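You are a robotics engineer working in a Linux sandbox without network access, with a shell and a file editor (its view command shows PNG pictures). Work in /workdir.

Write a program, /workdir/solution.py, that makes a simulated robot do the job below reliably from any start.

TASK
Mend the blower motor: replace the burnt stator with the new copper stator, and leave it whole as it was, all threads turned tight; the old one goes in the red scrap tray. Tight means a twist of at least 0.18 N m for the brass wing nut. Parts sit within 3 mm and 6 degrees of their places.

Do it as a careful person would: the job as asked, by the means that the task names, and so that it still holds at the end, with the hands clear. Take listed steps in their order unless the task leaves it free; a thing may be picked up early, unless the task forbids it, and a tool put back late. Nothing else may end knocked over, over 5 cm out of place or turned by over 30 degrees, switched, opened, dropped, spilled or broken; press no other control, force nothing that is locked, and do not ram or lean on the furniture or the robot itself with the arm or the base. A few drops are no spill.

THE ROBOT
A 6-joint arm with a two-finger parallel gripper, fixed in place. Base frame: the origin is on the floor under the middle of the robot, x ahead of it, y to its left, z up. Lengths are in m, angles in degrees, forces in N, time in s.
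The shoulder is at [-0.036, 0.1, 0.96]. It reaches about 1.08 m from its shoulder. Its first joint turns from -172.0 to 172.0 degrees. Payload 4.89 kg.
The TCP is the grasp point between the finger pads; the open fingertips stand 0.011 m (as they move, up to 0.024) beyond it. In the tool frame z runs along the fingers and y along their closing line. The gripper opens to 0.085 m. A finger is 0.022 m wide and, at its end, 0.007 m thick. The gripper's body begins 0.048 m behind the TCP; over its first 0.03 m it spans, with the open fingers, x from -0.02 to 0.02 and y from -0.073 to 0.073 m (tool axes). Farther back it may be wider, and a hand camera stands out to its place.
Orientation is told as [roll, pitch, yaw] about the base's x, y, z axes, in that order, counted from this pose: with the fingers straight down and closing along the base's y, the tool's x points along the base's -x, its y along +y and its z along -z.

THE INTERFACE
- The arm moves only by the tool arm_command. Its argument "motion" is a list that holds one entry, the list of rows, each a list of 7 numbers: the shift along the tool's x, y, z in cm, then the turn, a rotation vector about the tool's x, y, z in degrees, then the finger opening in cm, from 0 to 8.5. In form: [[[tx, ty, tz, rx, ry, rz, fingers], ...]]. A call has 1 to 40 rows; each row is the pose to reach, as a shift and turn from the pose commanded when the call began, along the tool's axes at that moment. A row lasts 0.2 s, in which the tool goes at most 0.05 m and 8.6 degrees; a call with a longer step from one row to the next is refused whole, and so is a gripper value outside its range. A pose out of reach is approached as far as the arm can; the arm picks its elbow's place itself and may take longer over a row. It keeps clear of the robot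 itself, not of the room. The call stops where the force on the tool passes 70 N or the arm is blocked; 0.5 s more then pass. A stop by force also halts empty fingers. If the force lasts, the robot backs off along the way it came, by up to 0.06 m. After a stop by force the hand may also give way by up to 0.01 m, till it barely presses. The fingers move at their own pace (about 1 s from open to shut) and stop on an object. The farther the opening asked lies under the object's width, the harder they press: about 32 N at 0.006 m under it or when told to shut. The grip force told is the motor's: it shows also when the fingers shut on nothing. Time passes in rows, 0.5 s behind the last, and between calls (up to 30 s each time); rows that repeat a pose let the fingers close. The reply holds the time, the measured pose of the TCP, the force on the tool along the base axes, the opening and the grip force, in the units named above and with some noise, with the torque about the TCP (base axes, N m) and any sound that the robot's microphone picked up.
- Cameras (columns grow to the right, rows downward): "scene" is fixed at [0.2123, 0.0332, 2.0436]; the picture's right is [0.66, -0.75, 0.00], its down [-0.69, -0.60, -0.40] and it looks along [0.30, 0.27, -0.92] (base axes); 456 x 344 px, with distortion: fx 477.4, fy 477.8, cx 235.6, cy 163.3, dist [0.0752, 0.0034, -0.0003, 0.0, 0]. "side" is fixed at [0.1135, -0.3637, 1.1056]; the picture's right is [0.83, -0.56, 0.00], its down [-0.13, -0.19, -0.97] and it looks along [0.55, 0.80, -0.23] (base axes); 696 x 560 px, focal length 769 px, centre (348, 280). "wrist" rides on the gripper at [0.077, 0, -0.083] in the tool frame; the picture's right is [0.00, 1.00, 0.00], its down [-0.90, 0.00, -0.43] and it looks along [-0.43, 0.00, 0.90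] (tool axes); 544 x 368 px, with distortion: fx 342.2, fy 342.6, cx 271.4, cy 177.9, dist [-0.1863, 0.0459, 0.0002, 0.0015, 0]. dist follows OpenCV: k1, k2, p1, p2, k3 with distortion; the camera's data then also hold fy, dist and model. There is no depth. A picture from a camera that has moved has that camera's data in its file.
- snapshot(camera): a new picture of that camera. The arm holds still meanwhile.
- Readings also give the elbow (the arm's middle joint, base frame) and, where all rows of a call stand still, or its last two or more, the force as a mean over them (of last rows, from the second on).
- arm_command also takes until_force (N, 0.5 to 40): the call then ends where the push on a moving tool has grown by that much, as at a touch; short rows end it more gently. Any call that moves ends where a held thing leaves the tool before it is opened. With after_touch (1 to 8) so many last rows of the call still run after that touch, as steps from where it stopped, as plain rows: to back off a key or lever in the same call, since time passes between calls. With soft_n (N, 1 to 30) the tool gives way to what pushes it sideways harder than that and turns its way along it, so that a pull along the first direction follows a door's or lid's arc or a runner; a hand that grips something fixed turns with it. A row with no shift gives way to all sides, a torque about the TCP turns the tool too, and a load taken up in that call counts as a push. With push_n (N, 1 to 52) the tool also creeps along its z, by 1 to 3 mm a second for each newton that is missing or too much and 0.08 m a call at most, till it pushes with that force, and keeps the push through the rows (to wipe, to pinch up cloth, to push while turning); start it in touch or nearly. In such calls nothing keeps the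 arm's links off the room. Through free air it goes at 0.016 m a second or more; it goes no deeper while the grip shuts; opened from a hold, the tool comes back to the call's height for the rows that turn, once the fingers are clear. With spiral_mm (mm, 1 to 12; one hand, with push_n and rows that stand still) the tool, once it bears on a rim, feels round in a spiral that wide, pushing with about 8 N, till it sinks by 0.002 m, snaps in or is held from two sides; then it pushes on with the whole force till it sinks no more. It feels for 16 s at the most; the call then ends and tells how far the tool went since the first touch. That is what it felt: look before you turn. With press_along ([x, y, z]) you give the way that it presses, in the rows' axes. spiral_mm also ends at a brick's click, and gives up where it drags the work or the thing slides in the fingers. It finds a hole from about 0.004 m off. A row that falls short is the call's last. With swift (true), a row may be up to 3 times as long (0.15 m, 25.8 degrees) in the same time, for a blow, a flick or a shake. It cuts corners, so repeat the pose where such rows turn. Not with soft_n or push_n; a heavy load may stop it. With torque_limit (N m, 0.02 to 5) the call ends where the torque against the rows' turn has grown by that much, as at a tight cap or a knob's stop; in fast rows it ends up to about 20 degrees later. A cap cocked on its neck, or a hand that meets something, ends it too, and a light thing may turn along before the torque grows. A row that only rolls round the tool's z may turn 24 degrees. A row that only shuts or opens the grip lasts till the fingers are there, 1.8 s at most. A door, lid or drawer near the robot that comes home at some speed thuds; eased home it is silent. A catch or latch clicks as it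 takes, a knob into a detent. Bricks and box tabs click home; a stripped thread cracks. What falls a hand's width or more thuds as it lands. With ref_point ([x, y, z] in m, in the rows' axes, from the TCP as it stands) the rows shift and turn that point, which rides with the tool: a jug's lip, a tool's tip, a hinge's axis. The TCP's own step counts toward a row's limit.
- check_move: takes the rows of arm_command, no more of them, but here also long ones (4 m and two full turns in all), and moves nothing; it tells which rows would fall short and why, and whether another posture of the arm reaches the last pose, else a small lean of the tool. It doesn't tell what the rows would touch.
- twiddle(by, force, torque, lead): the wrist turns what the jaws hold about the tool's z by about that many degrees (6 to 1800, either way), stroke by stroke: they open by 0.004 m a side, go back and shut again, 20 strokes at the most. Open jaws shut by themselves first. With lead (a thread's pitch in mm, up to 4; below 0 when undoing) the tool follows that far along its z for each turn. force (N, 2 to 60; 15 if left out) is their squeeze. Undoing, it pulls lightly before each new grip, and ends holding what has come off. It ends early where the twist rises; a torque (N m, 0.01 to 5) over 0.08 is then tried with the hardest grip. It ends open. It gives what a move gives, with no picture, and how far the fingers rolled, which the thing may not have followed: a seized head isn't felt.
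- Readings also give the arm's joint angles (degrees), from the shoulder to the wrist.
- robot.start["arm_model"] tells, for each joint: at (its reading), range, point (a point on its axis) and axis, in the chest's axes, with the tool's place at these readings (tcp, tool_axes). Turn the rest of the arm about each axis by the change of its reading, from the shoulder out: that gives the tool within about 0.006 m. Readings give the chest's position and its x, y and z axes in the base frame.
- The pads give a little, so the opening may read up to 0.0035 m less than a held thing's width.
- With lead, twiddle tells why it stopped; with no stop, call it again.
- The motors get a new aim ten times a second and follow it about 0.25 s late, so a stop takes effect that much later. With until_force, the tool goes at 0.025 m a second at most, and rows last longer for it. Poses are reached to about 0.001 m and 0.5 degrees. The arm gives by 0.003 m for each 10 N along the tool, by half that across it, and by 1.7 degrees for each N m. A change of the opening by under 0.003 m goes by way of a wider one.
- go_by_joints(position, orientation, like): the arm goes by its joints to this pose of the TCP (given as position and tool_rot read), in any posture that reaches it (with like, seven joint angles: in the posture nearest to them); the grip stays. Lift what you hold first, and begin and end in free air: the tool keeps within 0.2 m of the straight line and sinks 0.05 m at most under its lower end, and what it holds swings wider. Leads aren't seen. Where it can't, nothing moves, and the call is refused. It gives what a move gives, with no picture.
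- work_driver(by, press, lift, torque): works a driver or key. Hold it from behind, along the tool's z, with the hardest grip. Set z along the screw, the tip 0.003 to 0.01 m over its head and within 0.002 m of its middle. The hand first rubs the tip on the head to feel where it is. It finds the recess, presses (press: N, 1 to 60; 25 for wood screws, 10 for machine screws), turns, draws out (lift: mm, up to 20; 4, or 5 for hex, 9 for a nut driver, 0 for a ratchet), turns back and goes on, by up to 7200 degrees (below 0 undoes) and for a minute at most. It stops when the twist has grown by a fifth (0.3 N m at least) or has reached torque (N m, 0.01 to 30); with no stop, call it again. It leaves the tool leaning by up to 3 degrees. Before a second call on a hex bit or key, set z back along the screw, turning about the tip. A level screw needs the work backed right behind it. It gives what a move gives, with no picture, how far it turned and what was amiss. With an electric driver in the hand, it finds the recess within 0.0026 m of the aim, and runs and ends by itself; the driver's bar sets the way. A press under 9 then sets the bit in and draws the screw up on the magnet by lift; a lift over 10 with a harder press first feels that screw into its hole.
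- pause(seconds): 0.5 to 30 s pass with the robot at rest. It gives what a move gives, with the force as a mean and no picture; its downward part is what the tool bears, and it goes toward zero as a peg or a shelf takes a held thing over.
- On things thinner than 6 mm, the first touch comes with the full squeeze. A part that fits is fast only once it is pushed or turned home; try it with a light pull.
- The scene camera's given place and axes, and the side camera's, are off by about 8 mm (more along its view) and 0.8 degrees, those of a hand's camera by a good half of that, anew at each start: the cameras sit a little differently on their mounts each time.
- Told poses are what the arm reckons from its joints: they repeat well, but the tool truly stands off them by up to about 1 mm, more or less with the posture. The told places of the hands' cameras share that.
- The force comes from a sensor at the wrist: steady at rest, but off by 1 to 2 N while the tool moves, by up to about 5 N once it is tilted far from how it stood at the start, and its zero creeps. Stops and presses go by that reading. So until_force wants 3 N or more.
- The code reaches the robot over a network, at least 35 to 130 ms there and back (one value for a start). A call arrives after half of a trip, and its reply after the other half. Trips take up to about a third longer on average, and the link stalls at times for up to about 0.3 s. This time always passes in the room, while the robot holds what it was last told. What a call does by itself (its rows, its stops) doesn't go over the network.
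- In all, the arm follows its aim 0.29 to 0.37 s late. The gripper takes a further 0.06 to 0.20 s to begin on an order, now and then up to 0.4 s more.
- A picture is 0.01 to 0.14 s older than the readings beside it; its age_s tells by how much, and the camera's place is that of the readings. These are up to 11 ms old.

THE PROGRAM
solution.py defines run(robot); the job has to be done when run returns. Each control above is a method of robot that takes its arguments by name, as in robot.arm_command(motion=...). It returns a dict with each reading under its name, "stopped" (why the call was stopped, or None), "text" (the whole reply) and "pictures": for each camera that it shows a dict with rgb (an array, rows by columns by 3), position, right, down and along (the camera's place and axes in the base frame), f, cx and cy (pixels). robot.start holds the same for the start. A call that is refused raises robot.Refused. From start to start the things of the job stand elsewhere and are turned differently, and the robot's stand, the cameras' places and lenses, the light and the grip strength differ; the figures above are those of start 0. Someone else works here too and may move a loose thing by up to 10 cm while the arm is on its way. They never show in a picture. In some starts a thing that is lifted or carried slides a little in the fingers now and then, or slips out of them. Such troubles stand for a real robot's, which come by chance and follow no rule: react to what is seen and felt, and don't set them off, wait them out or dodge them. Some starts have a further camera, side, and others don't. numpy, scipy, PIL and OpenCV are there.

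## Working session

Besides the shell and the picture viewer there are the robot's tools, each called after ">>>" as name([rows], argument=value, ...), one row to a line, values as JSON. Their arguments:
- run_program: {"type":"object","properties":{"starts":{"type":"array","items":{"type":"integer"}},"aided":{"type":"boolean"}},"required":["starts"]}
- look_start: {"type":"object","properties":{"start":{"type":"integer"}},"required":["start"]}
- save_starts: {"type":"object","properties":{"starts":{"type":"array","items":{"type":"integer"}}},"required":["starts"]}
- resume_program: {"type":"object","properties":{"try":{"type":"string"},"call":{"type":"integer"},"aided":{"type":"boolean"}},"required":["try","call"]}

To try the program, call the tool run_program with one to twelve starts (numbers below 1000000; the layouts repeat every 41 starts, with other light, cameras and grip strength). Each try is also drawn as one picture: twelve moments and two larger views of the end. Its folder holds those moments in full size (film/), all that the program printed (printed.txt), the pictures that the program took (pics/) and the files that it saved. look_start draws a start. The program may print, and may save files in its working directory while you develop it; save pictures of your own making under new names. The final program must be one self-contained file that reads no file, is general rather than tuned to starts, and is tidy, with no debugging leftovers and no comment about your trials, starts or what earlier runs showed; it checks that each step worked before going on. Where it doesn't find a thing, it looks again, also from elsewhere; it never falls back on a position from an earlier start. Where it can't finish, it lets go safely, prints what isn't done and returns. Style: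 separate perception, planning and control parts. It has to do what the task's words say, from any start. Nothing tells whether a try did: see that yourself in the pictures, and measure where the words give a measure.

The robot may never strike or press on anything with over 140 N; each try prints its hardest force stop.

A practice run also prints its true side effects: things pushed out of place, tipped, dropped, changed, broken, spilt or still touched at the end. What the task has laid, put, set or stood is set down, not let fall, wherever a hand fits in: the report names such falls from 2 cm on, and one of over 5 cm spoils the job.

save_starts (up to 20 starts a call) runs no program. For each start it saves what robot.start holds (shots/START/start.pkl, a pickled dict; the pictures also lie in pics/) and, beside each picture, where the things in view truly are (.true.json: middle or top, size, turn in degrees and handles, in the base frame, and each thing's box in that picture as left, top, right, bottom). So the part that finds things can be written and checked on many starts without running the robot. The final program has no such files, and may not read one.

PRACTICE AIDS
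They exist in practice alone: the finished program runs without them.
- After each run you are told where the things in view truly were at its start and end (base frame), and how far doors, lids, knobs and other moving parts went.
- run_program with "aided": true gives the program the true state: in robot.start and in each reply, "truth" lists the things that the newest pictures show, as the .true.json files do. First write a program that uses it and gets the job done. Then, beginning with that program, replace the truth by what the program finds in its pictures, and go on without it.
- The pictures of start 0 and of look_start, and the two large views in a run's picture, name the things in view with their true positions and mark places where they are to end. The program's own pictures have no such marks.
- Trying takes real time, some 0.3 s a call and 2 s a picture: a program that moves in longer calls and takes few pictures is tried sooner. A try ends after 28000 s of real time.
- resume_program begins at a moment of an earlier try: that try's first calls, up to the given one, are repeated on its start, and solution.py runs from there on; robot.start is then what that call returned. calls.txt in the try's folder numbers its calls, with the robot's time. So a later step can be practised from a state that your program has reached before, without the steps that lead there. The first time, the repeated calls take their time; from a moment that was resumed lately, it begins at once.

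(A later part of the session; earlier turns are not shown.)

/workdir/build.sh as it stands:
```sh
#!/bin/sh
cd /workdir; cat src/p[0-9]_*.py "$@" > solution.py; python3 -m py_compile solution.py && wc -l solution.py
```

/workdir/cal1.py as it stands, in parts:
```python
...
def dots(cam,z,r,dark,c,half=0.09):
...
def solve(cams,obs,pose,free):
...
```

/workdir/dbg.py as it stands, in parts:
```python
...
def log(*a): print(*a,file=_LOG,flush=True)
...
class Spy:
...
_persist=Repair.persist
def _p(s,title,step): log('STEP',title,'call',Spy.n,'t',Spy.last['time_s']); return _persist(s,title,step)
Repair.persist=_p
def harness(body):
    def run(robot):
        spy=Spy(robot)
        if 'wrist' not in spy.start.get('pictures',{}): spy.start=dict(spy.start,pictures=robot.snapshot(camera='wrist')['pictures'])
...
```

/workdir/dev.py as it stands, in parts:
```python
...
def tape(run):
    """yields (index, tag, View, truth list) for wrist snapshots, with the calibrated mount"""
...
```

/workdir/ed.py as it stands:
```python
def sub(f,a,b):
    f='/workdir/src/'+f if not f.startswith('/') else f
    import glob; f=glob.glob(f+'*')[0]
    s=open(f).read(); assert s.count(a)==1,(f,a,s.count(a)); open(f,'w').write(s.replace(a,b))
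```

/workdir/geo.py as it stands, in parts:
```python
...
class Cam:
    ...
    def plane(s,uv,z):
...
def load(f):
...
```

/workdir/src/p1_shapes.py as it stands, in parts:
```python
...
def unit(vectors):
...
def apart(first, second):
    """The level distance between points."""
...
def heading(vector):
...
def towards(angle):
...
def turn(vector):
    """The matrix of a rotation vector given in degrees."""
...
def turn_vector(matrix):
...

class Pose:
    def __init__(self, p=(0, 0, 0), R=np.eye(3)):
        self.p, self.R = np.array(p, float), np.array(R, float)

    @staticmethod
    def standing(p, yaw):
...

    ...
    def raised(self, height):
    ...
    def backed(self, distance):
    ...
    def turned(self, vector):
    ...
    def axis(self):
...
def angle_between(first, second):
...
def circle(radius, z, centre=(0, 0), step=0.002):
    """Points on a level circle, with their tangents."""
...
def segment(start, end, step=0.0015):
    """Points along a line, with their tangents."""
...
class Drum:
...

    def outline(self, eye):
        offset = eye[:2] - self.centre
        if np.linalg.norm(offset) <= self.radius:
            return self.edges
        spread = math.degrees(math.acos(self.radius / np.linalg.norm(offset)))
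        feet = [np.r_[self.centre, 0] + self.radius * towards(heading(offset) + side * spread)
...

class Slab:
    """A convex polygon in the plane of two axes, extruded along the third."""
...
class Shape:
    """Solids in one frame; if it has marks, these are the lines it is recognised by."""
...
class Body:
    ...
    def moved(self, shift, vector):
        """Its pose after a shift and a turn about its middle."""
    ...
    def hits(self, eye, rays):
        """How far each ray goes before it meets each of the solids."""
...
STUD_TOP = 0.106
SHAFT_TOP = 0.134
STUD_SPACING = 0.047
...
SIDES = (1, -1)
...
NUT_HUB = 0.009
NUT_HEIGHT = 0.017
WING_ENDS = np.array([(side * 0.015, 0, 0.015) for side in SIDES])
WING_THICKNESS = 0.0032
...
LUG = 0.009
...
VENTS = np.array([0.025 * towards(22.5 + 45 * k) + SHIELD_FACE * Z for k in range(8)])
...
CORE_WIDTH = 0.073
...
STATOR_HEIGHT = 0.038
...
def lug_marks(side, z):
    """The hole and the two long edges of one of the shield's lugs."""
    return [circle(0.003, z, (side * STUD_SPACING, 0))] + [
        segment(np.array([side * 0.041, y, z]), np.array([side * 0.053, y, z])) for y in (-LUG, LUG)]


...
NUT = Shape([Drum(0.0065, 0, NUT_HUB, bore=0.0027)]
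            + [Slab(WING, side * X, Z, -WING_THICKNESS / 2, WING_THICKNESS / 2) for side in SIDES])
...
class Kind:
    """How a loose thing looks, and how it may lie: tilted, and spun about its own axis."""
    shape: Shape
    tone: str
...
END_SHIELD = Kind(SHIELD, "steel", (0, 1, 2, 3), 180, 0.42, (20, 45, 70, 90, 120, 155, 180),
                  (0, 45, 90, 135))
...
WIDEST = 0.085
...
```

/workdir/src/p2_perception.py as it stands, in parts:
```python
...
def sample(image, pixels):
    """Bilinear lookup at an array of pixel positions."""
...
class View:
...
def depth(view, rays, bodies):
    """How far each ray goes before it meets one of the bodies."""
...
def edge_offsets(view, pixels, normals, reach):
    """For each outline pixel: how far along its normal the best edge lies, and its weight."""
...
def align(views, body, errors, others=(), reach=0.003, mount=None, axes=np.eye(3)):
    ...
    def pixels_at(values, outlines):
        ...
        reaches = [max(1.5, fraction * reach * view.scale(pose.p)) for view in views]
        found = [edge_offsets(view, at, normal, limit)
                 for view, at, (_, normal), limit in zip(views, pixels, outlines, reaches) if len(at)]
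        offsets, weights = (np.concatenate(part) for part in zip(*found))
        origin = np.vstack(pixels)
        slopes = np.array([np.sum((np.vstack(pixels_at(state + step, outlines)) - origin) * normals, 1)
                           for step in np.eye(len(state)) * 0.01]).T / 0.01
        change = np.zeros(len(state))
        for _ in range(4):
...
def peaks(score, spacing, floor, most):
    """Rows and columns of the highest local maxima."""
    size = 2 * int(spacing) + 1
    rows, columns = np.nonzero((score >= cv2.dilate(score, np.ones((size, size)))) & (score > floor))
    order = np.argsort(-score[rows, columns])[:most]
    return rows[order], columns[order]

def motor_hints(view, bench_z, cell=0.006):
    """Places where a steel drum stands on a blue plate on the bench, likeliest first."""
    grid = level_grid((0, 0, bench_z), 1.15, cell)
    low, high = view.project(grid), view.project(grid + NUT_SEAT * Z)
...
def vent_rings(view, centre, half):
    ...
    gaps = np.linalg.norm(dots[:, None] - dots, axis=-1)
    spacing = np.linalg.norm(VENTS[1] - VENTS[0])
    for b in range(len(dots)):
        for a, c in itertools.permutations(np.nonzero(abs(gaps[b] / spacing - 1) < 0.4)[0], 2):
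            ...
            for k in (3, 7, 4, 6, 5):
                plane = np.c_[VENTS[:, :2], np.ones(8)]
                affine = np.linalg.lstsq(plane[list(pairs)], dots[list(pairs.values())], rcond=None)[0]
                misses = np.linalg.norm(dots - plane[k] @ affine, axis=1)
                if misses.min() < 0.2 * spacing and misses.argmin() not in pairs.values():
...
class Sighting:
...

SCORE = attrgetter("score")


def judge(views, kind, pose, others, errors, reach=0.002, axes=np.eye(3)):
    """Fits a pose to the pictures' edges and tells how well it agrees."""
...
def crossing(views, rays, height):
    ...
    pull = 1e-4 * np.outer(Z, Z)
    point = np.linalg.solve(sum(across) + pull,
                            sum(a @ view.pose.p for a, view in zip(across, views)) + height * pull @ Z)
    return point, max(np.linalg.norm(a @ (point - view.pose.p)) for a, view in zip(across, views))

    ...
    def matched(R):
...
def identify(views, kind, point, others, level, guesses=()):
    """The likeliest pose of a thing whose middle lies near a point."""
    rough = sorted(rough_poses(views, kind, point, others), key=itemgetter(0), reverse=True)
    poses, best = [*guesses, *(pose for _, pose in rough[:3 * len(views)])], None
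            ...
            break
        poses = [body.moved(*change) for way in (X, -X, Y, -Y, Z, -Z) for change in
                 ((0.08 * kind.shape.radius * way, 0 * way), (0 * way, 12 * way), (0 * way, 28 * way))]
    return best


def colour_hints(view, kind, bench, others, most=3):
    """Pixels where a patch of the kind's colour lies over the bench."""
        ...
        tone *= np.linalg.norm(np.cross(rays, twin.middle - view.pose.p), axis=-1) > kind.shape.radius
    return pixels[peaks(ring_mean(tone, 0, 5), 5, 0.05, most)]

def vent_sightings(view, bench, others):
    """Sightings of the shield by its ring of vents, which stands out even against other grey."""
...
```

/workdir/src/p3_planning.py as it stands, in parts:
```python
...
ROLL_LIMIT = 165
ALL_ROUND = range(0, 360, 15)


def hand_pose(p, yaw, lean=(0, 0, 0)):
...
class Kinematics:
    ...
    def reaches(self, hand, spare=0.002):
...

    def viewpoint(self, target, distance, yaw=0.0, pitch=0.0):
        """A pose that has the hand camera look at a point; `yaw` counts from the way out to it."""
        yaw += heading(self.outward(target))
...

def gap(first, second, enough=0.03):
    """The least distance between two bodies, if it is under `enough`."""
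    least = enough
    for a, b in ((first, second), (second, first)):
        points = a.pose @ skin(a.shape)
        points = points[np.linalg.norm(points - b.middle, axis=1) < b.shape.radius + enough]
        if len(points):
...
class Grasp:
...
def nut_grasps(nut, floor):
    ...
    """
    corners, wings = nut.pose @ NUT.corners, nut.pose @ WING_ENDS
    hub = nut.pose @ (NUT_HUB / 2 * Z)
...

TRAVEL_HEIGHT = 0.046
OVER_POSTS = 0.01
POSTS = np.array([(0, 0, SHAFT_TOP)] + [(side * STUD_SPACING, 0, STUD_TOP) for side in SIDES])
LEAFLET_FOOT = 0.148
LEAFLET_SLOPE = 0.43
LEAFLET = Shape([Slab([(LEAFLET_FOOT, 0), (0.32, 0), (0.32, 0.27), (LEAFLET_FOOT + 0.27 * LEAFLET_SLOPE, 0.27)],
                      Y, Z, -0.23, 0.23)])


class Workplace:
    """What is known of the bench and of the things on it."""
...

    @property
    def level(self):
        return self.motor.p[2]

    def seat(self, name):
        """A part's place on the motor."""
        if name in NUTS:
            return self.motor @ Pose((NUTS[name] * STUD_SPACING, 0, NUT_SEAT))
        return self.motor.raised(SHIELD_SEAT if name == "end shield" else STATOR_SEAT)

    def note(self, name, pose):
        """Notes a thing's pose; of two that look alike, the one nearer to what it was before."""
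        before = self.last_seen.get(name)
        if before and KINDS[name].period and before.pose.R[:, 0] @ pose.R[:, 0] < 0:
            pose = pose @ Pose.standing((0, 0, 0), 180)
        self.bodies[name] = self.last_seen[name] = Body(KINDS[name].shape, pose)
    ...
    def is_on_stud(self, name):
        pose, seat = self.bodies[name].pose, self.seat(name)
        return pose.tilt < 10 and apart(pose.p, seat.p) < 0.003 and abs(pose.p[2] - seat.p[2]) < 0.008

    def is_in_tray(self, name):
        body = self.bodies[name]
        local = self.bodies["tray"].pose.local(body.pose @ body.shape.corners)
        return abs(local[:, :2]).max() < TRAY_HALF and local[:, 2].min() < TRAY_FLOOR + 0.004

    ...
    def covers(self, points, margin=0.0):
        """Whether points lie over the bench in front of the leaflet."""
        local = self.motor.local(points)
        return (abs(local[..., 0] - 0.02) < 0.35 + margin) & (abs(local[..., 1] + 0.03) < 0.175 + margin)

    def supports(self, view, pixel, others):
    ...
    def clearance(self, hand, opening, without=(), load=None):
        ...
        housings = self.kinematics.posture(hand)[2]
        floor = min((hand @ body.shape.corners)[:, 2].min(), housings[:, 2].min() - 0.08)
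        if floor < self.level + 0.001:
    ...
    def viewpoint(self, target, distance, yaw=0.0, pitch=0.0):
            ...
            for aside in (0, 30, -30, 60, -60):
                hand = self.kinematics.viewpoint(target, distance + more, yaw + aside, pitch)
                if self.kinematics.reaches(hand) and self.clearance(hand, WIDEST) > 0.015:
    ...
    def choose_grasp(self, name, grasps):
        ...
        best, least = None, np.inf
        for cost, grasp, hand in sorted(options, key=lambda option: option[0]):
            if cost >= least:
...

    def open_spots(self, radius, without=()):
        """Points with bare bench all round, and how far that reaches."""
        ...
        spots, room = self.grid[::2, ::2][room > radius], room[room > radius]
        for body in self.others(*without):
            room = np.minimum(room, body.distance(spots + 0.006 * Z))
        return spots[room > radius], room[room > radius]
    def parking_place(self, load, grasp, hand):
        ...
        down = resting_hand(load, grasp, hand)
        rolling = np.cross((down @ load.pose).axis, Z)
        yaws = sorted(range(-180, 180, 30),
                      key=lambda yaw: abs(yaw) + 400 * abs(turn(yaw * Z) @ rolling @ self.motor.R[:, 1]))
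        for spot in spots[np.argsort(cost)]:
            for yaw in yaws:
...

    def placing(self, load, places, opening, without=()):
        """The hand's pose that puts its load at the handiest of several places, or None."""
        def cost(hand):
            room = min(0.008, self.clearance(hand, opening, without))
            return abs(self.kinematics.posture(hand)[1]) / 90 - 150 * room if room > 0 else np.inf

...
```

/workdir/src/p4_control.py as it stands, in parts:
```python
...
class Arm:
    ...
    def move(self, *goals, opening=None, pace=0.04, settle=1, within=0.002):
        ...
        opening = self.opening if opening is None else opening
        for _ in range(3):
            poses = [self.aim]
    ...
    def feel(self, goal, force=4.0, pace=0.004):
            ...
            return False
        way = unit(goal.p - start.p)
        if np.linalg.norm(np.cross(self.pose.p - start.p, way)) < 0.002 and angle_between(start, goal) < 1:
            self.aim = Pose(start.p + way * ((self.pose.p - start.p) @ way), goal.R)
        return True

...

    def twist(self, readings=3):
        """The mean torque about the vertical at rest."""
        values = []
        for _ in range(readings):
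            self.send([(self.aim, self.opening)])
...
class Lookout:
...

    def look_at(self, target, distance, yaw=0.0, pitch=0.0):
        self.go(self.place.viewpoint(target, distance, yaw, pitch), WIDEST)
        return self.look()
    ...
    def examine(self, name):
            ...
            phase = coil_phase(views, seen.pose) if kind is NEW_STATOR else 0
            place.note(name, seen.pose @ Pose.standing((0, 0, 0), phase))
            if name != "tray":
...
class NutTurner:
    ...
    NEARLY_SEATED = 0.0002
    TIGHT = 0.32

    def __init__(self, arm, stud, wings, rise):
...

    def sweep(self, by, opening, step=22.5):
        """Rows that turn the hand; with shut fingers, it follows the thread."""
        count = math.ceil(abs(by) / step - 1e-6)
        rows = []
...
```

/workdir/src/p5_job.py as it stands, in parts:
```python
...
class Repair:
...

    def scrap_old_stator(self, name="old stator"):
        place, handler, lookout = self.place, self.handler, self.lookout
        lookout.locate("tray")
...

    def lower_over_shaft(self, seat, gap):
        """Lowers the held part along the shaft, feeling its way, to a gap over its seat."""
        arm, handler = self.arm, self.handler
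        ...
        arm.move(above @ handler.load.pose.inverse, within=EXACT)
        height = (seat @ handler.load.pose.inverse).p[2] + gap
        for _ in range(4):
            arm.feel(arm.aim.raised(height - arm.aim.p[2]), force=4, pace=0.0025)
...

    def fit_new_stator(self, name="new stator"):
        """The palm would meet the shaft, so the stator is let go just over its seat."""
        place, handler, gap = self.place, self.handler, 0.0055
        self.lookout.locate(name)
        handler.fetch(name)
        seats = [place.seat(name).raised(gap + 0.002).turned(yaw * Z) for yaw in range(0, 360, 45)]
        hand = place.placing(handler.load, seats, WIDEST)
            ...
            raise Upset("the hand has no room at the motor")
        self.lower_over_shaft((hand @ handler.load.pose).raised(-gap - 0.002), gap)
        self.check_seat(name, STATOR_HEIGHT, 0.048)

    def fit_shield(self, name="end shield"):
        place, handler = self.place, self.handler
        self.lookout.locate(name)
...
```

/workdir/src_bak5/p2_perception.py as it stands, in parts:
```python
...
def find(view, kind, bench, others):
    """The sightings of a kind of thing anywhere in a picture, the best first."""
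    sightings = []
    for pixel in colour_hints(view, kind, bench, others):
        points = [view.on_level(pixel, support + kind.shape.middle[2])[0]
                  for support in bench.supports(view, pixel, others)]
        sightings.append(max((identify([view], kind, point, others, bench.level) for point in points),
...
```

```bash
cd /workdir && python3 - <<'E'
from ed import sub
sub('p1','NUT_HEIGHT = 0.017\n','')
sub('p2','''def motor_hints(view, bench_z, cell=0.006):
    """Places where a steel drum stands on a blue plate on the bench, likeliest first."""
''','''def motor_hints(view, bench_z):
    """Places where a steel drum stands on a blue plate on the bench, likeliest first."""
    cell = 0.006
''')
sub('p2','def colour_hints(view, kind, bench, others, most=3):','def colour_hints(view, kind, bench, others):')
sub('p2','5, 0.05, most)]','5, 0.05, 3)]')
sub('p3','''def gap(first, second, enough=0.03):
    """The least distance between two bodies, if it is under `enough`."""
    least = enough
''','''def gap(first, second):
    """The least distance between two bodies, as far as it is under AMPLE_ROOM."""
    least = AMPLE_ROOM
''')
sub('p3','b.shape.radius + enough]','b.shape.radius + AMPLE_ROOM]')
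sub('p3','ALL_ROUND = range(0, 360, 15)\n','ALL_ROUND = range(0, 360, 15)\nAMPLE_ROOM = 0.03\n')
sub('p3','def open_spots(self, radius, without=()):','def open_spots(self, radius):')
sub('p3','''        for body in self.others(*without):
            room = np''','''        for body in self.others():
            room = np''')
sub('p3','def placing(self, load, places, opening, without=()):','def placing(self, load, places, opening):')
sub('p3','self.clearance(hand, opening, without))\n            return abs','self.clearance(hand, opening))\n            return abs')
sub('p4','def twist(self, readings=3):','def twist(self):')
sub('p4','for _ in range(readings):','for _ in range(3):')
sub('p4','''    def look_at(self, target, distance, yaw=0.0, pitch=0.0):
        self.go(self.place.viewpoint(target, distance, yaw, pitch), WIDEST)''','''    def look_at(self, target, distance, yaw=0.0):
        self.go(self.place.viewpoint(target, distance, yaw), WIDEST)''')
sub('p3','''    def viewpoint(self, target, distance, yaw=0.0, pitch=0.0):
        """A pose to look at a point from''','''    def viewpoint(self, target, distance, yaw):
        """A pose to look at a point from''')
sub('p3','distance + more, yaw + aside, pitch)','distance + more, yaw + aside)')
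sub('p4','def sweep(self, by, opening, step=22.5):','def sweep(self, by, opening):')
sub('p4','abs(by) / step - 1e-6','abs(by) / self.ROW_TURN - 1e-6')
sub('p4','    TIGHT = 0.32\n','    ROW_TURN = 22.5\n    TIGHT = 0.32\n')
sub('p5','''    def scrap_old_stator(self, name="old stator"):
        place, handler, lookout = self.place, self.handler, self.lookout''','''    def scrap_old_stator(self):
        place, handler, lookout, name = self.place, self.handler, self.lookout, "old stator"''')
sub('p5','''    def fit_new_stator(self, name="new stator"):
        """The palm would meet the shaft, so the stator is let go just over its seat."""
        place, handler, gap = self.place, self.handler, 0.0055''','''    def fit_new_stator(self):
        """The palm would meet the shaft, so the stator is let go just over its seat."""
        place, handler, name, over = self.place, self.handler, "new stator", 0.0055''')
sub('p5','raised(gap + 0.002).turned(yaw * Z) for yaw in range(0, 360, 45)]','raised(over + 0.002).turned(yaw * Z) for yaw in range(0, 360, 45)]')
sub('p5','.raised(-gap - 0.002), gap)','.raised(-over - 0.002), over)')
sub('p5','''    def lower_over_shaft(self, seat, gap):
        """Lowers the held part along the shaft, feeling its way, to a gap over its seat."""''','''    def lower_over_shaft(self, seat, over):
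        """Lowers the held part along the shaft, feeling its way, to a height over its seat."""''')
sub('p5','.p[2] + gap\n','.p[2] + over\n')
sub('p5','''    def fit_shield(self, name="end shield"):
        place, handler = self.place, self.handler''','''    def fit_shield(self):
        place, handler, name = self.place, self.handler, "end shield"''')
E
python3 - <<'E'
s=open('/workdir/dbg.py').read()
s=s.replace("def _p(s,title,step): log('STEP',title,'call',Spy.n,'t',Spy.last['time_s']); return _persist(s,title,step)","""def _p(s,title,step):
    log('STEP',title,'call',Spy.n,'t',Spy.last['time_s'])
    try: return _persist(s,title,step)
    except Stuck: raise
    except Exception: log('CRASH',_tb.format_exc()); raise""")
open('/workdir/dbg.py','w').write(s)
E
./build.sh; grep -n '.\{101,\}' src/*.py | cut -d/ -f2- | sed 's/_[a-z]*\.py//'
```

```text
2107 solution.py
p1:132:        self.edges = np.vstack([circle(r, z, centre) for r in (radius, bore) if r for z in self.rims])
p1:167:        return np.vstack([self.edges] + [segment(*(foot + z * Z for z in self.rims)) for foot in feet])
p1:290:        segment(np.array([side * 0.041, y, z]), np.array([side * 0.053, y, z])) for y in (-LUG, LUG)]
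p2:118:    outline = outline[depth(view, unit(rays), [body, *others]) > np.linalg.norm(rays, axis=1) - 5e-4]
p2:182:                 for view, at, (_, normal), limit in zip(views, pixels, outlines, reaches) if len(at)]
p2:185:        slopes = np.array([np.sum((np.vstack(pixels_at(state + step, outlines)) - origin) * normals, 1)
p2:194:        share = float(np.sum(weights * (abs(offsets - slopes @ change) < 1)) / max(len(weights), fewest))
p2:215:    rows, columns = np.nonzero((score >= cv2.dilate(score, np.ones((size, size)))) & (score > floor))
p2:250:                affine = np.linalg.lstsq(plane[list(pairs)], dots[list(pairs.values())], rcond=None)[0]
p2:334:        self.seen = sample(view.open, pixels) * (front > np.linalg.norm(point - view.pose.p) - 0.004)
p2:339:        """The ray to the body's middle where its colour overlaps best, and that overlap (0 to 1)."""
p2:366:        return self.overlap > 0.35 and self.edges > kind.least_edges and self.overlap + self.edges > 0.85
p2:394:                            sum(a @ view.pose.p for a, view in zip(across, views)) + height * pull @ Z)
p2:414:            overlap, pose = max((matched(turn(yaw * Z) @ attitude) for yaw in yaws), key=itemgetter(0))
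p2:419:    """Fits a rough pose; one that is nearly upright is made so, and stood on the bench if near it."""
p2:446:                 ((0.08 * kind.shape.radius * way, 0 * way), (0 * way, 12 * way), (0 * way, 28 * way))]
p2:459:        tone *= np.linalg.norm(np.cross(rays, twin.middle - view.pose.p), axis=-1) > kind.shape.radius
p2:469:                yield max((judge([view], END_SHIELD, ring @ Pose.standing((0, 0, 0), yaw), others, errors,
p2:475:    sightings = sorted(vent_sightings(view, bench, others), key=SCORE)[-1:] if kind is END_SHIELD else []
p2:479:        sightings.append(max((identify([view], kind, point, others, bench.level) for point in points),
p3:64:        roll = math.degrees(math.atan2(np.cross(back, hand.R[:, 0]) @ hand.axis, back @ hand.R[:, 0]))
p3:161:        grasps.append(Grasp(hand, width, opening, 2 + tilt_when_set_down(hand) / 22 + 400 * edginess))
p3:185:        lines += [(heading(wings[1] - wings[0]) + 90 * side, wings.mean(axis=0), False) for side in SIDES]
p3:219:    grasps_round(STATOR_HEIGHT / 2, CORE_WIDTH, WIDEST, ALL_ROUND, range(-135, 136, 15), (0.008, 0.002))
p3:226:    WING_NUT: grasps_round(0.0135, WING_THICKNESS, 0.016, (0, 180), range(-45, 46, 15), (0.002, 0, -0.002)),
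p3:238:LEAFLET = Shape([Slab([(LEAFLET_FOOT, 0), (0.32, 0), (0.32, 0.27), (LEAFLET_FOOT + 0.27 * LEAFLET_SLOPE, 0.27)],
p3:285:        """The leaflet stands loose behind the motor; a part seen in its place has pushed it back."""
p3:287:        overlap = (pose.local(body.pose @ body.shape.corners) @ (Y - LEAFLET_SLOPE * Z)).max() - LEAFLET_FOOT
p3:300:        return pose.tilt < 10 and apart(pose.p, seat.p) < 0.003 and abs(pose.p[2] - seat.p[2]) < 0.008
p3:325:        return (abs(local[..., 0] - 0.02) < 0.35 + margin) & (abs(local[..., 1] + 0.03) < 0.175 + margin)
p3:348:        return all(self.kinematics.reaches(row, -0.001) and self.clearance(row, opening, (), load) >= margin
p3:384:        """Two poses from which the camera sees as much as it can of a thing, from different sides."""
p3:390:            blocked = np.min([other.hits(eye, unit(rays)).min(axis=0) for other in self.others(name)], 0)
p3:408:        return hand.backed((top + 0.008 - (hand.p + 0.012 * hand.axis)[2]) / max(-hand.axis[2], 0.6))
p3:412:        return sum(angle_between(hand, old) < 12 for old in self.tried if apart(old.p, hand.p) < 0.02)
p3:471:                      key=lambda yaw: abs(yaw) + 400 * abs(turn(yaw * Z) @ rolling @ self.motor.R[:, 1]))
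p3:476:                regrasp = hand_pose(spot + (0.06 - 0.02 * top[2]) * Z, heading(spot), 40 * np.cross(Z, top))
p3:477:                if self.is_handy(goal, grasp.opening, 0.004) and self.is_handy(regrasp, grasp.opening, 0.012):
p4:43:            motion = [[*(100 * origin.local(pose.p)), *turn_vector(origin.R.T @ pose.R), 100 * opening]
p4:85:        if np.linalg.norm(np.cross(self.pose.p - start.p, way)) < 0.002 and angle_between(start, goal) < 1:
p4:126:    CALIBRATION_VIEWS = ((0, 0, 0.06), (90, 0, 0), (90, 25, 0), (0, 0, -0.06), (-90, 25, 0), (-90, 0, 0))
p4:151:                yield self.kinematics.base * (1, 1, 0) + 0.75 * towards(bearing) + self.BENCH_HEIGHTS[0] * Z
p4:200:        """Looks at a noted thing from two sides. Notes it exactly, or forgets it if it is not there."""
p4:309:        """Takes the part to a pose; it rises before it crosses, so as to be high over flat bench."""
p4:312:            self.lookout.go(self.kinematics.within_reach(aim.raised(goal.p[2] - aim.p[2])), load=self.load)
p4:357:        """Takes a located part in a fitting grasp, first standing it on a better spot if need be."""
p4:372:        """Presses a fitted part down with the fingertips. Returns how far it stands over its seat."""
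p4:453:        self.arm.move(self.hand(lift=doubt), opening=self.STRADDLE, pace=0.01, settle=4, within=EXACT)
```

```bash
cd /workdir && cp -r src src_bak8 && python3 - <<'E'
from ed import sub
# ---- shapes
sub('p1','''        self.edges = np.vstack([circle(r, z, centre) for r in (radius, bore) if r for z in self.rims])
''','''        radii = (radius, bore) if bore else (radius,)
        self.edges = np.vstack([circle(r, z, centre) for r in radii for z in self.rims])
''')
sub('p1','''        return np.vstack([self.edges] + [segment(*(foot + z * Z for z in self.rims)) for foot in feet])
''','''        flanks = [segment(*(foot + z * Z for z in self.rims)) for foot in feet]
        return np.vstack([self.edges, *flanks])
''')
sub('p1','''    return [circle(0.003, z, (side * STUD_SPACING, 0))] + [
        segment(np.array([side * 0.041, y, z]), np.array([side * 0.053, y, z])) for y in (-LUG, LUG)]
''','''    edges = [segment(*np.array([(side * 0.041, y, z), (side * 0.053, y, z)])) for y in (-LUG, LUG)]
    return [circle(0.003, z, (side * STUD_SPACING, 0)), *edges]
''')
sub('p1','''class Pose:
    def __init__''','''class Pose:
    """A place and an attitude; `pose @ x` takes points or a pose out of its frame."""

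    def __init__''')
sub('p1','''    """How a loose thing looks, and how it may lie: tilted, and spun about its own axis."""
''','''    """How a loose thing looks and how it may lie.

    The solids numbered in `tinted` have the colour `tone`. The thing looks the same after a turn
    by `period` (0: after any turn), and a good fit finds `least_edges` of its outline. Fallen
    over, it is looked for at each of the `tilts`, spun about its own axis by each of the `spins`.
    """
''')
sub('p1','''    def outline(self, eye):
        return self.edges


def box''','''    def outline(self, _eye):
        return self.edges


def box''')
# ---- perception
sub('p2','''    outline = outline[depth(view, unit(rays), [body, *others]) > np.linalg.norm(rays, axis=1) - 5e-4]
''','''    free = depth(view, unit(rays), [body, *others])
    outline = outline[free > np.linalg.norm(rays, axis=1) - 0.0005]
''')
sub('p2','''        found = [edge_offsets(view, at, normal, limit)
                 for view, at, (_, normal), limit in zip(views, pixels, outlines, reaches) if len(at)]
''','''        found = [edge_offsets(view, at, outline[1], limit)
                 for view, at, outline, limit in zip(views, pixels, outlines, reaches) if len(at)]
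''')
sub('p2','''        origin = np.vstack(pixels)
        slopes = np.array([np.sum((np.vstack(pixels_at(state + step, outlines)) - origin) * normals, 1)
                           for step in np.eye(len(state)) * 0.01]).T / 0.01
''','''        nudged = [np.vstack(pixels_at(state + 0.01 * way, outlines)) for way in np.eye(len(state))]
        slopes = np.sum((nudged - np.vstack(pixels)) * normals, axis=-1).T / 0.01
''')
sub('p2','''        share = float(np.sum(weights * (abs(offsets - slopes @ change) < 1)) / max(len(weights), fewest))
''','''        on_edge = abs(offsets - slopes @ change) < 1
        share = float(weights @ on_edge / max(len(weights), fewest))
''')
sub('p2','''    size = 2 * int(spacing) + 1
    rows, columns = np.nonzero((score >= cv2.dilate(score, np.ones((size, size)))) & (score > floor))
''','''    highest = cv2.dilate(score, np.ones((2 * int(spacing) + 1,) * 2))
    rows, columns = np.nonzero((score >= highest) & (score > floor))
''')
sub('p2','''    spacing = np.linalg.norm(VENTS[1] - VENTS[0])
''','''    spacing, plane = np.linalg.norm(VENTS[1] - VENTS[0]), np.c_[VENTS[:, :2], np.ones(8)]
''')
sub('p2','''                plane = np.c_[VENTS[:, :2], np.ones(8)]
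                affine = np.linalg.lstsq(plane[list(pairs)], dots[list(pairs.values())], rcond=None)[0]
''','''                affine = np.linalg.pinv(plane[list(pairs)]) @ dots[list(pairs.values())]
''')
sub('p2','''        self.seen = sample(view.open, pixels) * (front > np.linalg.norm(point - view.pose.p) - 0.004)
''','''        unhidden = front > np.linalg.norm(point - view.pose.p) - 0.004
        self.seen = sample(view.open, pixels) * unhidden
''')
sub('p2','"""The ray to the body\'s middle where its colour overlaps best, and that overlap (0 to 1)."""','"""The ray to the body\'s middle where its colour overlaps best, and that share."""')
sub('p2','''        return self.overlap > 0.35 and self.edges > kind.least_edges and self.overlap + self.edges > 0.85
''','''        return (self.overlap > 0.35 and self.edges > kind.least_edges
                and self.overlap + self.edges > 0.85)
''')
sub('p2','''    point = np.linalg.solve(sum(across) + pull,
                            sum(a @ view.pose.p for a, view in zip(across, views)) + height * pull @ Z)
''','''    eyes = sum(a @ view.pose.p for a, view in zip(across, views))
    point = np.linalg.solve(sum(across) + pull, eyes + height * pull @ Z)
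''')
sub('p2','''            overlap, pose = max((matched(turn(yaw * Z) @ attitude) for yaw in yaws), key=itemgetter(0))
''','''            overlap, pose = max((matched(turn(yaw * Z) @ attitude) for yaw in yaws), key=FIRST)
''')
sub('p2','key=itemgetter(0), reverse=True)','key=FIRST, reverse=True)')
sub('p2','SCORE = attrgetter("score")\n','SCORE, FIRST = attrgetter("score"), itemgetter(0)\n')
sub('p2','"""Fits a rough pose; one that is nearly upright is made so, and stood on the bench if near it."""','"""Fits a rough pose; a nearly upright one is made so, and stood on the bench if near it."""')
sub('p2','''        poses = [body.moved(*change) for way in (X, -X, Y, -Y, Z, -Z) for change in
                 ((0.08 * kind.shape.radius * way, 0 * way), (0 * way, 12 * way), (0 * way, 28 * way))]
''','''        poses = [body.moved(shift * way, angle * way) for way in (X, -X, Y, -Y, Z, -Z)
                 for shift, angle in ((0.08 * kind.shape.radius, 0), (0, 12), (0, 28))]
''')
sub('p2','''        tone *= np.linalg.norm(np.cross(rays, twin.middle - view.pose.p), axis=-1) > kind.shape.radius
''','''        miss = np.linalg.norm(np.cross(rays, twin.middle - view.pose.p), axis=-1)
        tone *= miss > kind.shape.radius
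''')
sub('p2','''                yield max((judge([view], END_SHIELD, ring @ Pose.standing((0, 0, 0), yaw), others, errors,
                                 0.003, view.pose.R) for yaw in range(0, 180, 45)), key=SCORE)
''','''                poses = [ring.spun(yaw) for yaw in range(0, 180, 45)]
                yield max((judge([view], END_SHIELD, pose, others, errors, 0.003, view.pose.R)
                           for pose in poses), key=SCORE)
''')
sub('p1','''    @property
    def inverse(self):''','''    def spun(self, angle):
        """Turned about its own z axis."""
        return Pose(self.p, self.R @ turn(angle * Z))

    @property
    def inverse(self):''')
sub('p3','pose = pose @ Pose.standing((0, 0, 0), 180)','pose = pose.spun(180)')
sub('p4','seen.pose @ Pose.standing((0, 0, 0), phase)','seen.pose.spun(phase)')
sub('p2','''    sightings = sorted(vent_sightings(view, bench, others), key=SCORE)[-1:] if kind is END_SHIELD else []
''','''    sightings = []
    if kind is END_SHIELD:
        sightings = sorted(vent_sightings(view, bench, others), key=SCORE)[-1:]
''')
sub('p2','''        sightings.append(max((identify([view], kind, point, others, bench.level) for point in points),
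                             key=SCORE))
''','''        options = [identify([view], kind, point, others, bench.level) for point in points]
        sightings.append(max(options, key=SCORE))
''')
# ---- planning
sub('p3','''        roll = math.degrees(math.atan2(np.cross(back, hand.R[:, 0]) @ hand.axis, back @ hand.R[:, 0]))
        return self.span - np.linalg.norm(first - self.base), roll, np.array([first, second, third])
''','''        roll = -heading(back @ hand.R)
        return self.span - np.linalg.norm(first - self.base), roll, np.array([first, second, third])
''')
sub('p3','''        grasps.append(Grasp(hand, width, opening, 2 + tilt_when_set_down(hand) / 22 + 400 * edginess))
''','''        awkwardness = 2 + tilt_when_set_down(hand) / 22 + 400 * edginess
        grasps.append(Grasp(hand, width, opening, awkwardness))
''')
sub('p3','''        lines += [(heading(wings[1] - wings[0]) + 90 * side, wings.mean(axis=0), False) for side in SIDES]
''','''        span = heading(wings[1] - wings[0])
        lines += [(span + 90 * side, wings.mean(axis=0), False) for side in SIDES]
''')
sub('p3','''    grasps_round(STATOR_HEIGHT / 2, CORE_WIDTH, WIDEST, ALL_ROUND, range(-135, 136, 15), (0.008, 0.002))
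''','''    grasps_round(STATOR_HEIGHT / 2, CORE_WIDTH, WIDEST, ALL_ROUND, range(-135, 136, 15),
                 (0.008, 0.002))
''')
sub('p3','''(0, 180), range(-45, 46, 15), (0.002, 0, -0.002)),
''','''(0, 180), range(-45, 46, 15),
                           (0.002, 0, -0.002)),
''')
sub('p3','''TRAVEL_HEIGHT = 0.046
OVER_POSTS = 0.01
POSTS = np.array([(0, 0, SHAFT_TOP)] + [(side * STUD_SPACING, 0, STUD_TOP) for side in SIDES])
LEAFLET_FOOT = 0.148
LEAFLET_SLOPE = 0.43
LEAFLET = Shape([Slab([(LEAFLET_FOOT, 0), (0.32, 0), (0.32, 0.27), (LEAFLET_FOOT + 0.27 * LEAFLET_SLOPE, 0.27)],
                      Y, Z, -0.23, 0.23)])
''','''TRAVEL_HEIGHT = 0.046
OVER_POSTS = 0.01
POSTS = np.array([(0, 0, SHAFT_TOP)] + [(side * STUD_SPACING, 0, STUD_TOP) for side in SIDES])

# In the motor's frame: the working area of the bench, and the room left for the leaflet behind it.
AREA_MIDDLE, AREA_HALF = np.array([0.02, -0.03]), np.array([0.35, 0.175])
LEAFLET_FOOT, LEAFLET_SLOPE = 0.148, 0.43
LEAFLET = Shape([Slab([(LEAFLET_FOOT, 0), (0.32, 0), (0.32, 0.27),
                       (LEAFLET_FOOT + 0.27 * LEAFLET_SLOPE, 0.27)], Y, Z, -0.23, 0.23)])
''')
sub('p3','''        local = self.motor.local(points)
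        return (abs(local[..., 0] - 0.02) < 0.35 + margin) & (abs(local[..., 1] + 0.03) < 0.175 + margin)
''','''        offsets = self.motor.local(points)[..., :2] - AREA_MIDDLE
        return (abs(offsets) < AREA_HALF + margin).all(axis=-1)
''')
sub('p3','''        """The leaflet stands loose behind the motor; a part seen in its place has pushed it back."""
        body, pose = self.bodies[name], self.bodies["leaflet"].pose
        overlap = (pose.local(body.pose @ body.shape.corners) @ (Y - LEAFLET_SLOPE * Z)).max() - LEAFLET_FOOT
''','''        """The leaflet stands loose; a part that is seen in its place has pushed it back."""
        body, pose = self.bodies[name], self.bodies["leaflet"].pose
        overlap = (pose.local(body.corners) @ (Y - LEAFLET_SLOPE * Z)).max() - LEAFLET_FOOT
''')
sub('p1','''    @property
    def bottom(self):
        return (self.pose @ self.shape.corners)[:, 2].min()

    @property
    def top(self):
        return (self.pose @ self.shape.corners)[:, 2].max()
''','''    @property
    def corners(self):
        return self.pose @ self.shape.corners

    @property
    def bottom(self):
        return self.corners[:, 2].min()

    @property
    def top(self):
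        return self.corners[:, 2].max()
''')
sub('p3','''        body = self.bodies[name]
        local = self.bodies["tray"].pose.local(body.pose @ body.shape.corners)
''','''        local = self.bodies["tray"].pose.local(self.bodies[name].corners)
''')
sub('p3','min((hand @ body.shape.corners)[:, 2].min(), housings','min(body.bottom, housings')
sub('p3','corners, wings = nut.pose @ NUT.corners, nut.pose @ WING_ENDS','corners, wings = nut.corners, nut.pose @ WING_ENDS')
sub('p3','''        pose, seat = self.bodies[name].pose, self.seat(name)
        return pose.tilt < 10 and apart(pose.p, seat.p) < 0.003 and abs(pose.p[2] - seat.p[2]) < 0.008
''','''        pose, seat = self.bodies[name].pose, self.seat(name).p
        return pose.tilt < 10 and apart(pose.p, seat) < 0.003 and abs(pose.p[2] - seat[2]) < 0.008
''')
sub('p3','''        return all(self.kinematics.reaches(row, -0.001) and self.clearance(row, opening, (), load) >= margin
''','''        return all(self.kinematics.reaches(row, -0.001)
                   and self.clearance(row, opening, (), load) >= margin
''')
sub('p3','"""Two poses from which the camera sees as much as it can of a thing, from different sides."""','"""Two poses from which the camera sees the most of a thing, from different sides."""')
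sub('p3','''            blocked = np.min([other.hits(eye, unit(rays)).min(axis=0) for other in self.others(name)], 0)
''','''            blocked = np.vstack([other.hits(eye, unit(rays)) for other in self.others(name)]).min(0)
''')
sub('p3','''        return hand.backed((top + 0.008 - (hand.p + 0.012 * hand.axis)[2]) / max(-hand.axis[2], 0.6))
''','''        rise = top + 0.008 - (hand @ (0.012 * Z))[2]
        return hand.backed(rise / max(-hand.axis[2], 0.6))
''')
sub('p3','''        return sum(angle_between(hand, old) < 12 for old in self.tried if apart(old.p, hand.p) < 0.02)
''','''        return sum(apart(old.p, hand.p) < 0.02 and angle_between(old, hand) < 12
                   for old in self.tried)
''')
sub('p3','''        rolling = np.cross((down @ load.pose).axis, Z)
        yaws = sorted(range(-180, 180, 30),
                      key=lambda yaw: abs(yaw) + 400 * abs(turn(yaw * Z) @ rolling @ self.motor.R[:, 1]))
''','''        rolling, inward = np.cross((down @ load.pose).axis, Z), self.motor.R[:, 1]
        yaws = sorted(range(-180, 180, 30),
                      key=lambda yaw: abs(yaw) + 400 * abs(turn(yaw * Z) @ rolling @ inward))
''')
sub('p3','''                regrasp = hand_pose(spot + (0.06 - 0.02 * top[2]) * Z, heading(spot), 40 * np.cross(Z, top))
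                if self.is_handy(goal, grasp.opening, 0.004) and self.is_handy(regrasp, grasp.opening, 0.012):
''','''                regrasp = hand_pose(spot + (0.06 - 0.02 * top[2]) * Z, heading(spot),
                                    40 * np.cross(Z, top))
                if (self.is_handy(goal, grasp.opening, 0.004)
                        and self.is_handy(regrasp, grasp.opening, 0.012)):
''')
sub('p3','key=lambda option: option[0])','key=FIRST)')
# ---- control
sub('p4','''            motion = [[*(100 * origin.local(pose.p)), *turn_vector(origin.R.T @ pose.R), 100 * opening]
                      for pose, opening in batch]
            try:
                self.reply = self.robot.arm_command(motion=[np.round(motion, 5).tolist()], **limits)
''','''            steps = [(origin.inverse @ pose, opening) for pose, opening in batch]
            motion = [[*100 * step.p, *turn_vector(step.R), 100 * gap] for step, gap in steps]
            try:
                self.reply = self.robot.arm_command(motion=[np.round(motion, 5).tolist()], **limits)
'''.replace('''[[*100 * step.p, *turn_vector(step.R), 100 * gap] for step, gap in steps]''','''[np.r_[100 * step.p, turn_vector(step.R), 100 * width] for step, width in steps]'''))
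sub('p4','''        way = unit(goal.p - start.p)
        if np.linalg.norm(np.cross(self.pose.p - start.p, way)) < 0.002 and angle_between(start, goal) < 1:
            self.aim = Pose(start.p + way * ((self.pose.p - start.p) @ way), goal.R)
''','''        way, gone = unit(goal.p - start.p), self.pose.p - start.p
        if np.linalg.norm(np.cross(gone, way)) < 0.002 and angle_between(start, goal) < 1:
            self.aim = Pose(start.p + way * (gone @ way), goal.R)
''')
sub('p4','''    CALIBRATION_VIEWS = ((0, 0, 0.06), (90, 0, 0), (90, 25, 0), (0, 0, -0.06), (-90, 25, 0), (-90, 0, 0))
''','''    CALIBRATION_VIEWS = ((0, 0, 0.06), (90, 0, 0), (90, 25, 0),  # yaw, pitch and aim to the side
                         (0, 0, -0.06), (-90, 25, 0), (-90, 0, 0))
''')
sub('p4','''                yield self.kinematics.base * (1, 1, 0) + 0.75 * towards(bearing) + self.BENCH_HEIGHTS[0] * Z
''','''                middle = np.r_[self.kinematics.base[:2], self.BENCH_HEIGHTS[0]]
                yield middle + 0.75 * towards(bearing)
''')
sub('p4','"""Looks at a noted thing from two sides. Notes it exactly, or forgets it if it is not there."""','"""Looks at a noted thing from two sides; notes it exactly, or forgets it if it is gone."""')
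sub('p4','''        """Takes the part to a pose; it rises before it crosses, so as to be high over flat bench."""
        aim, goal = self.arm.aim, self.kinematics.within_reach(hand, 0)
        if goal.p[2] > aim.p[2] + 0.01:
            self.lookout.go(self.kinematics.within_reach(aim.raised(goal.p[2] - aim.p[2])), load=self.load)
''','''        """Takes the part to a pose; it rises over the flat bench before it crosses."""
        aim, goal = self.arm.aim, self.kinematics.within_reach(hand, 0)
        rise = goal.p[2] - aim.p[2]
        if rise > 0.01:
            self.lookout.go(self.kinematics.within_reach(aim.raised(rise)), load=self.load)
''')
sub('p4','"""Takes a located part in a fitting grasp, first standing it on a better spot if need be."""','"""Takes a located part in a fitting grasp, first moving it to a better spot if need be."""')
sub('p4','"""Presses a fitted part down with the fingertips. Returns how far it stands over its seat."""','"""Presses a fitted part down with the fingertips. Returns its height over its seat."""')
sub('p4','''        self.arm.move(self.hand(lift=doubt), opening=self.STRADDLE, pace=0.01, settle=4, within=EXACT)
''','''        above = self.hand(lift=doubt)
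        self.arm.move(above, opening=self.STRADDLE, pace=0.01, settle=4, within=EXACT)
''')
E
./build.sh; python3 lint.py; grep -n '.\{101,\}' src/*.py | cut -d/ -f2-
```

```text
2144 solution.py
unused ['brass', 'burnt', 'run']
undefined set()
unused in outline ['_eye']
lines 2145 {100: 1, 105: 0, 110: 0}
p4_control.py:44:            motion = [np.r_[100 * step.p, turn_vector(step.R), 100 * width] for step, width in steps]
```

```bash
cd /workdir && python3 - <<'E'
from ed import sub
sub('p4','''            steps = [(origin.inverse @ pose, opening) for pose, opening in batch]
            motion = [np.r_[100 * step.p, turn_vector(step.R), 100 * width] for step, width in steps]
''','''            steps = [(origin.inverse @ pose, 100 * opening) for pose, opening in batch]
            motion = [np.r_[100 * step.p, turn_vector(step.R), fingers] for step, fingers in steps]
''')
E
./build.sh; cat > replay.py <<'E'
import sys,glob,pickle,numpy as np,io,contextlib
def play(src,run):
    g={'__name__':'m'}; import types; m=types.ModuleType('m'); sys.modules['m']=m
    exec(''.join(open(f).read() for f in sorted(glob.glob(src+'/p[0-9]_*.py'))),m.__dict__)
    T=pickle.load(open(run+'/tape.pkl','rb')); out=[]
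    class End(BaseException): pass
    class R:
        start=T[0][2]; Refused=type('Refused',(Exception,),{}); i=0
        def __getattr__(s,n):
            def f(**k):
                R.i+=1
                if R.i>=len(T) or T[R.i][0]!=n: raise End
                out.append((n,k)); return T[R.i][2]
            return f
    try: m.run(R())
    except End: pass
    return out,len(T)
for run in sys.argv[3:]:
    (a,n),(b,_)=play(sys.argv[1],run),play(sys.argv[2],run)
    d=[np.abs(np.array(x[1]['motion'])-y[1]['motion']).max() if np.shape(x[1]['motion'])==np.shape(y[1]['motion']) else 99 for x,y in zip(a,b) if 'motion' in x[1]]
    print(run,len(a),len(b),'of',n,'max diff',max(d))
E
python3 replay.py src_bak8 src runs/031_start41 runs/031_start44 runs/031_start52 2>&1 | tail
```

```text
2144 solution.py
take the end shield off: the arm was stopped on its way; starting the step again
take the end shield off: the arm was stopped on its way; starting the step again
runs/031_start41 115 115 of 556 max diff 0.0
runs/031_start44 117 117 of 584 max diff 0.0
runs/031_start52 114 114 of 573 max diff 0.0
```

```bash
cd /workdir && ls && cat build.sh && ./build.sh && wc -l solution.py && python3 lint.py
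```

```text
__pycache__
build.sh
cal0.py
cal1.py
cfg.py
dbg.py
dev.py
drops.py
e1.py
e2.py
e3.py
e4.py
e5.py
e6.py
ed.py
ex1.py
ex10.py
ex11.py
ex2.py
ex3.py
ex4.py
ex5.py
ex6.py
ex7.py
ex8.py
ex9.py
exA.py
exB.py
exC.py
exD.py
exG.py
exH.py
exR.py
exS.py
exT.py
geo.py
lib0.py
lint.py
pics
pk.py
reach.py
replay.py
rk.sh
runs
sheet.py
shots
solution.py
src
src_bak1
src_bak2
src_bak3
src_bak4
src_bak5
src_bak6
src_bak7
src_bak8
st0.py
start0
t1.py
t10.py
t11.py
t12.py
t13.py
t14.py
t15.py
t16.py
t17.py
t18.py
t19.py
t2.py
t20.py
t21.py
t22.py
t23.py
t24.py
t25.py
t26.py
t27.py
t28.py
t29.py
t3.py
t30.py
t31.py
t32.py
t33.py
t34.py
t35.py
t36.py
t37.py
t38.py
t39.py
t4.py
t40.py
t41.py
t42.py
t43.py
t44.py
t45.py
t46.py
t47.py
t48.py
t49.py
t5.py
t50.py
t51.py
t52.py
t53.py
t54.py
t55.py
t56.py
t6.py
t7.py
t8.py
t9.py
tab.py
tk.py
v
#!/bin/sh
cd /workdir; cat src/p[0-9]_*.py "$@" > solution.py; python3 -m py_compile solution.py && wc -l solution.py
2144 solution.py
2144 solution.py
unused ['brass', 'burnt', 'run']
undefined set()
unused in outline ['_eye']
lines 2145 {100: 0, 105: 0, 110: 0}
```

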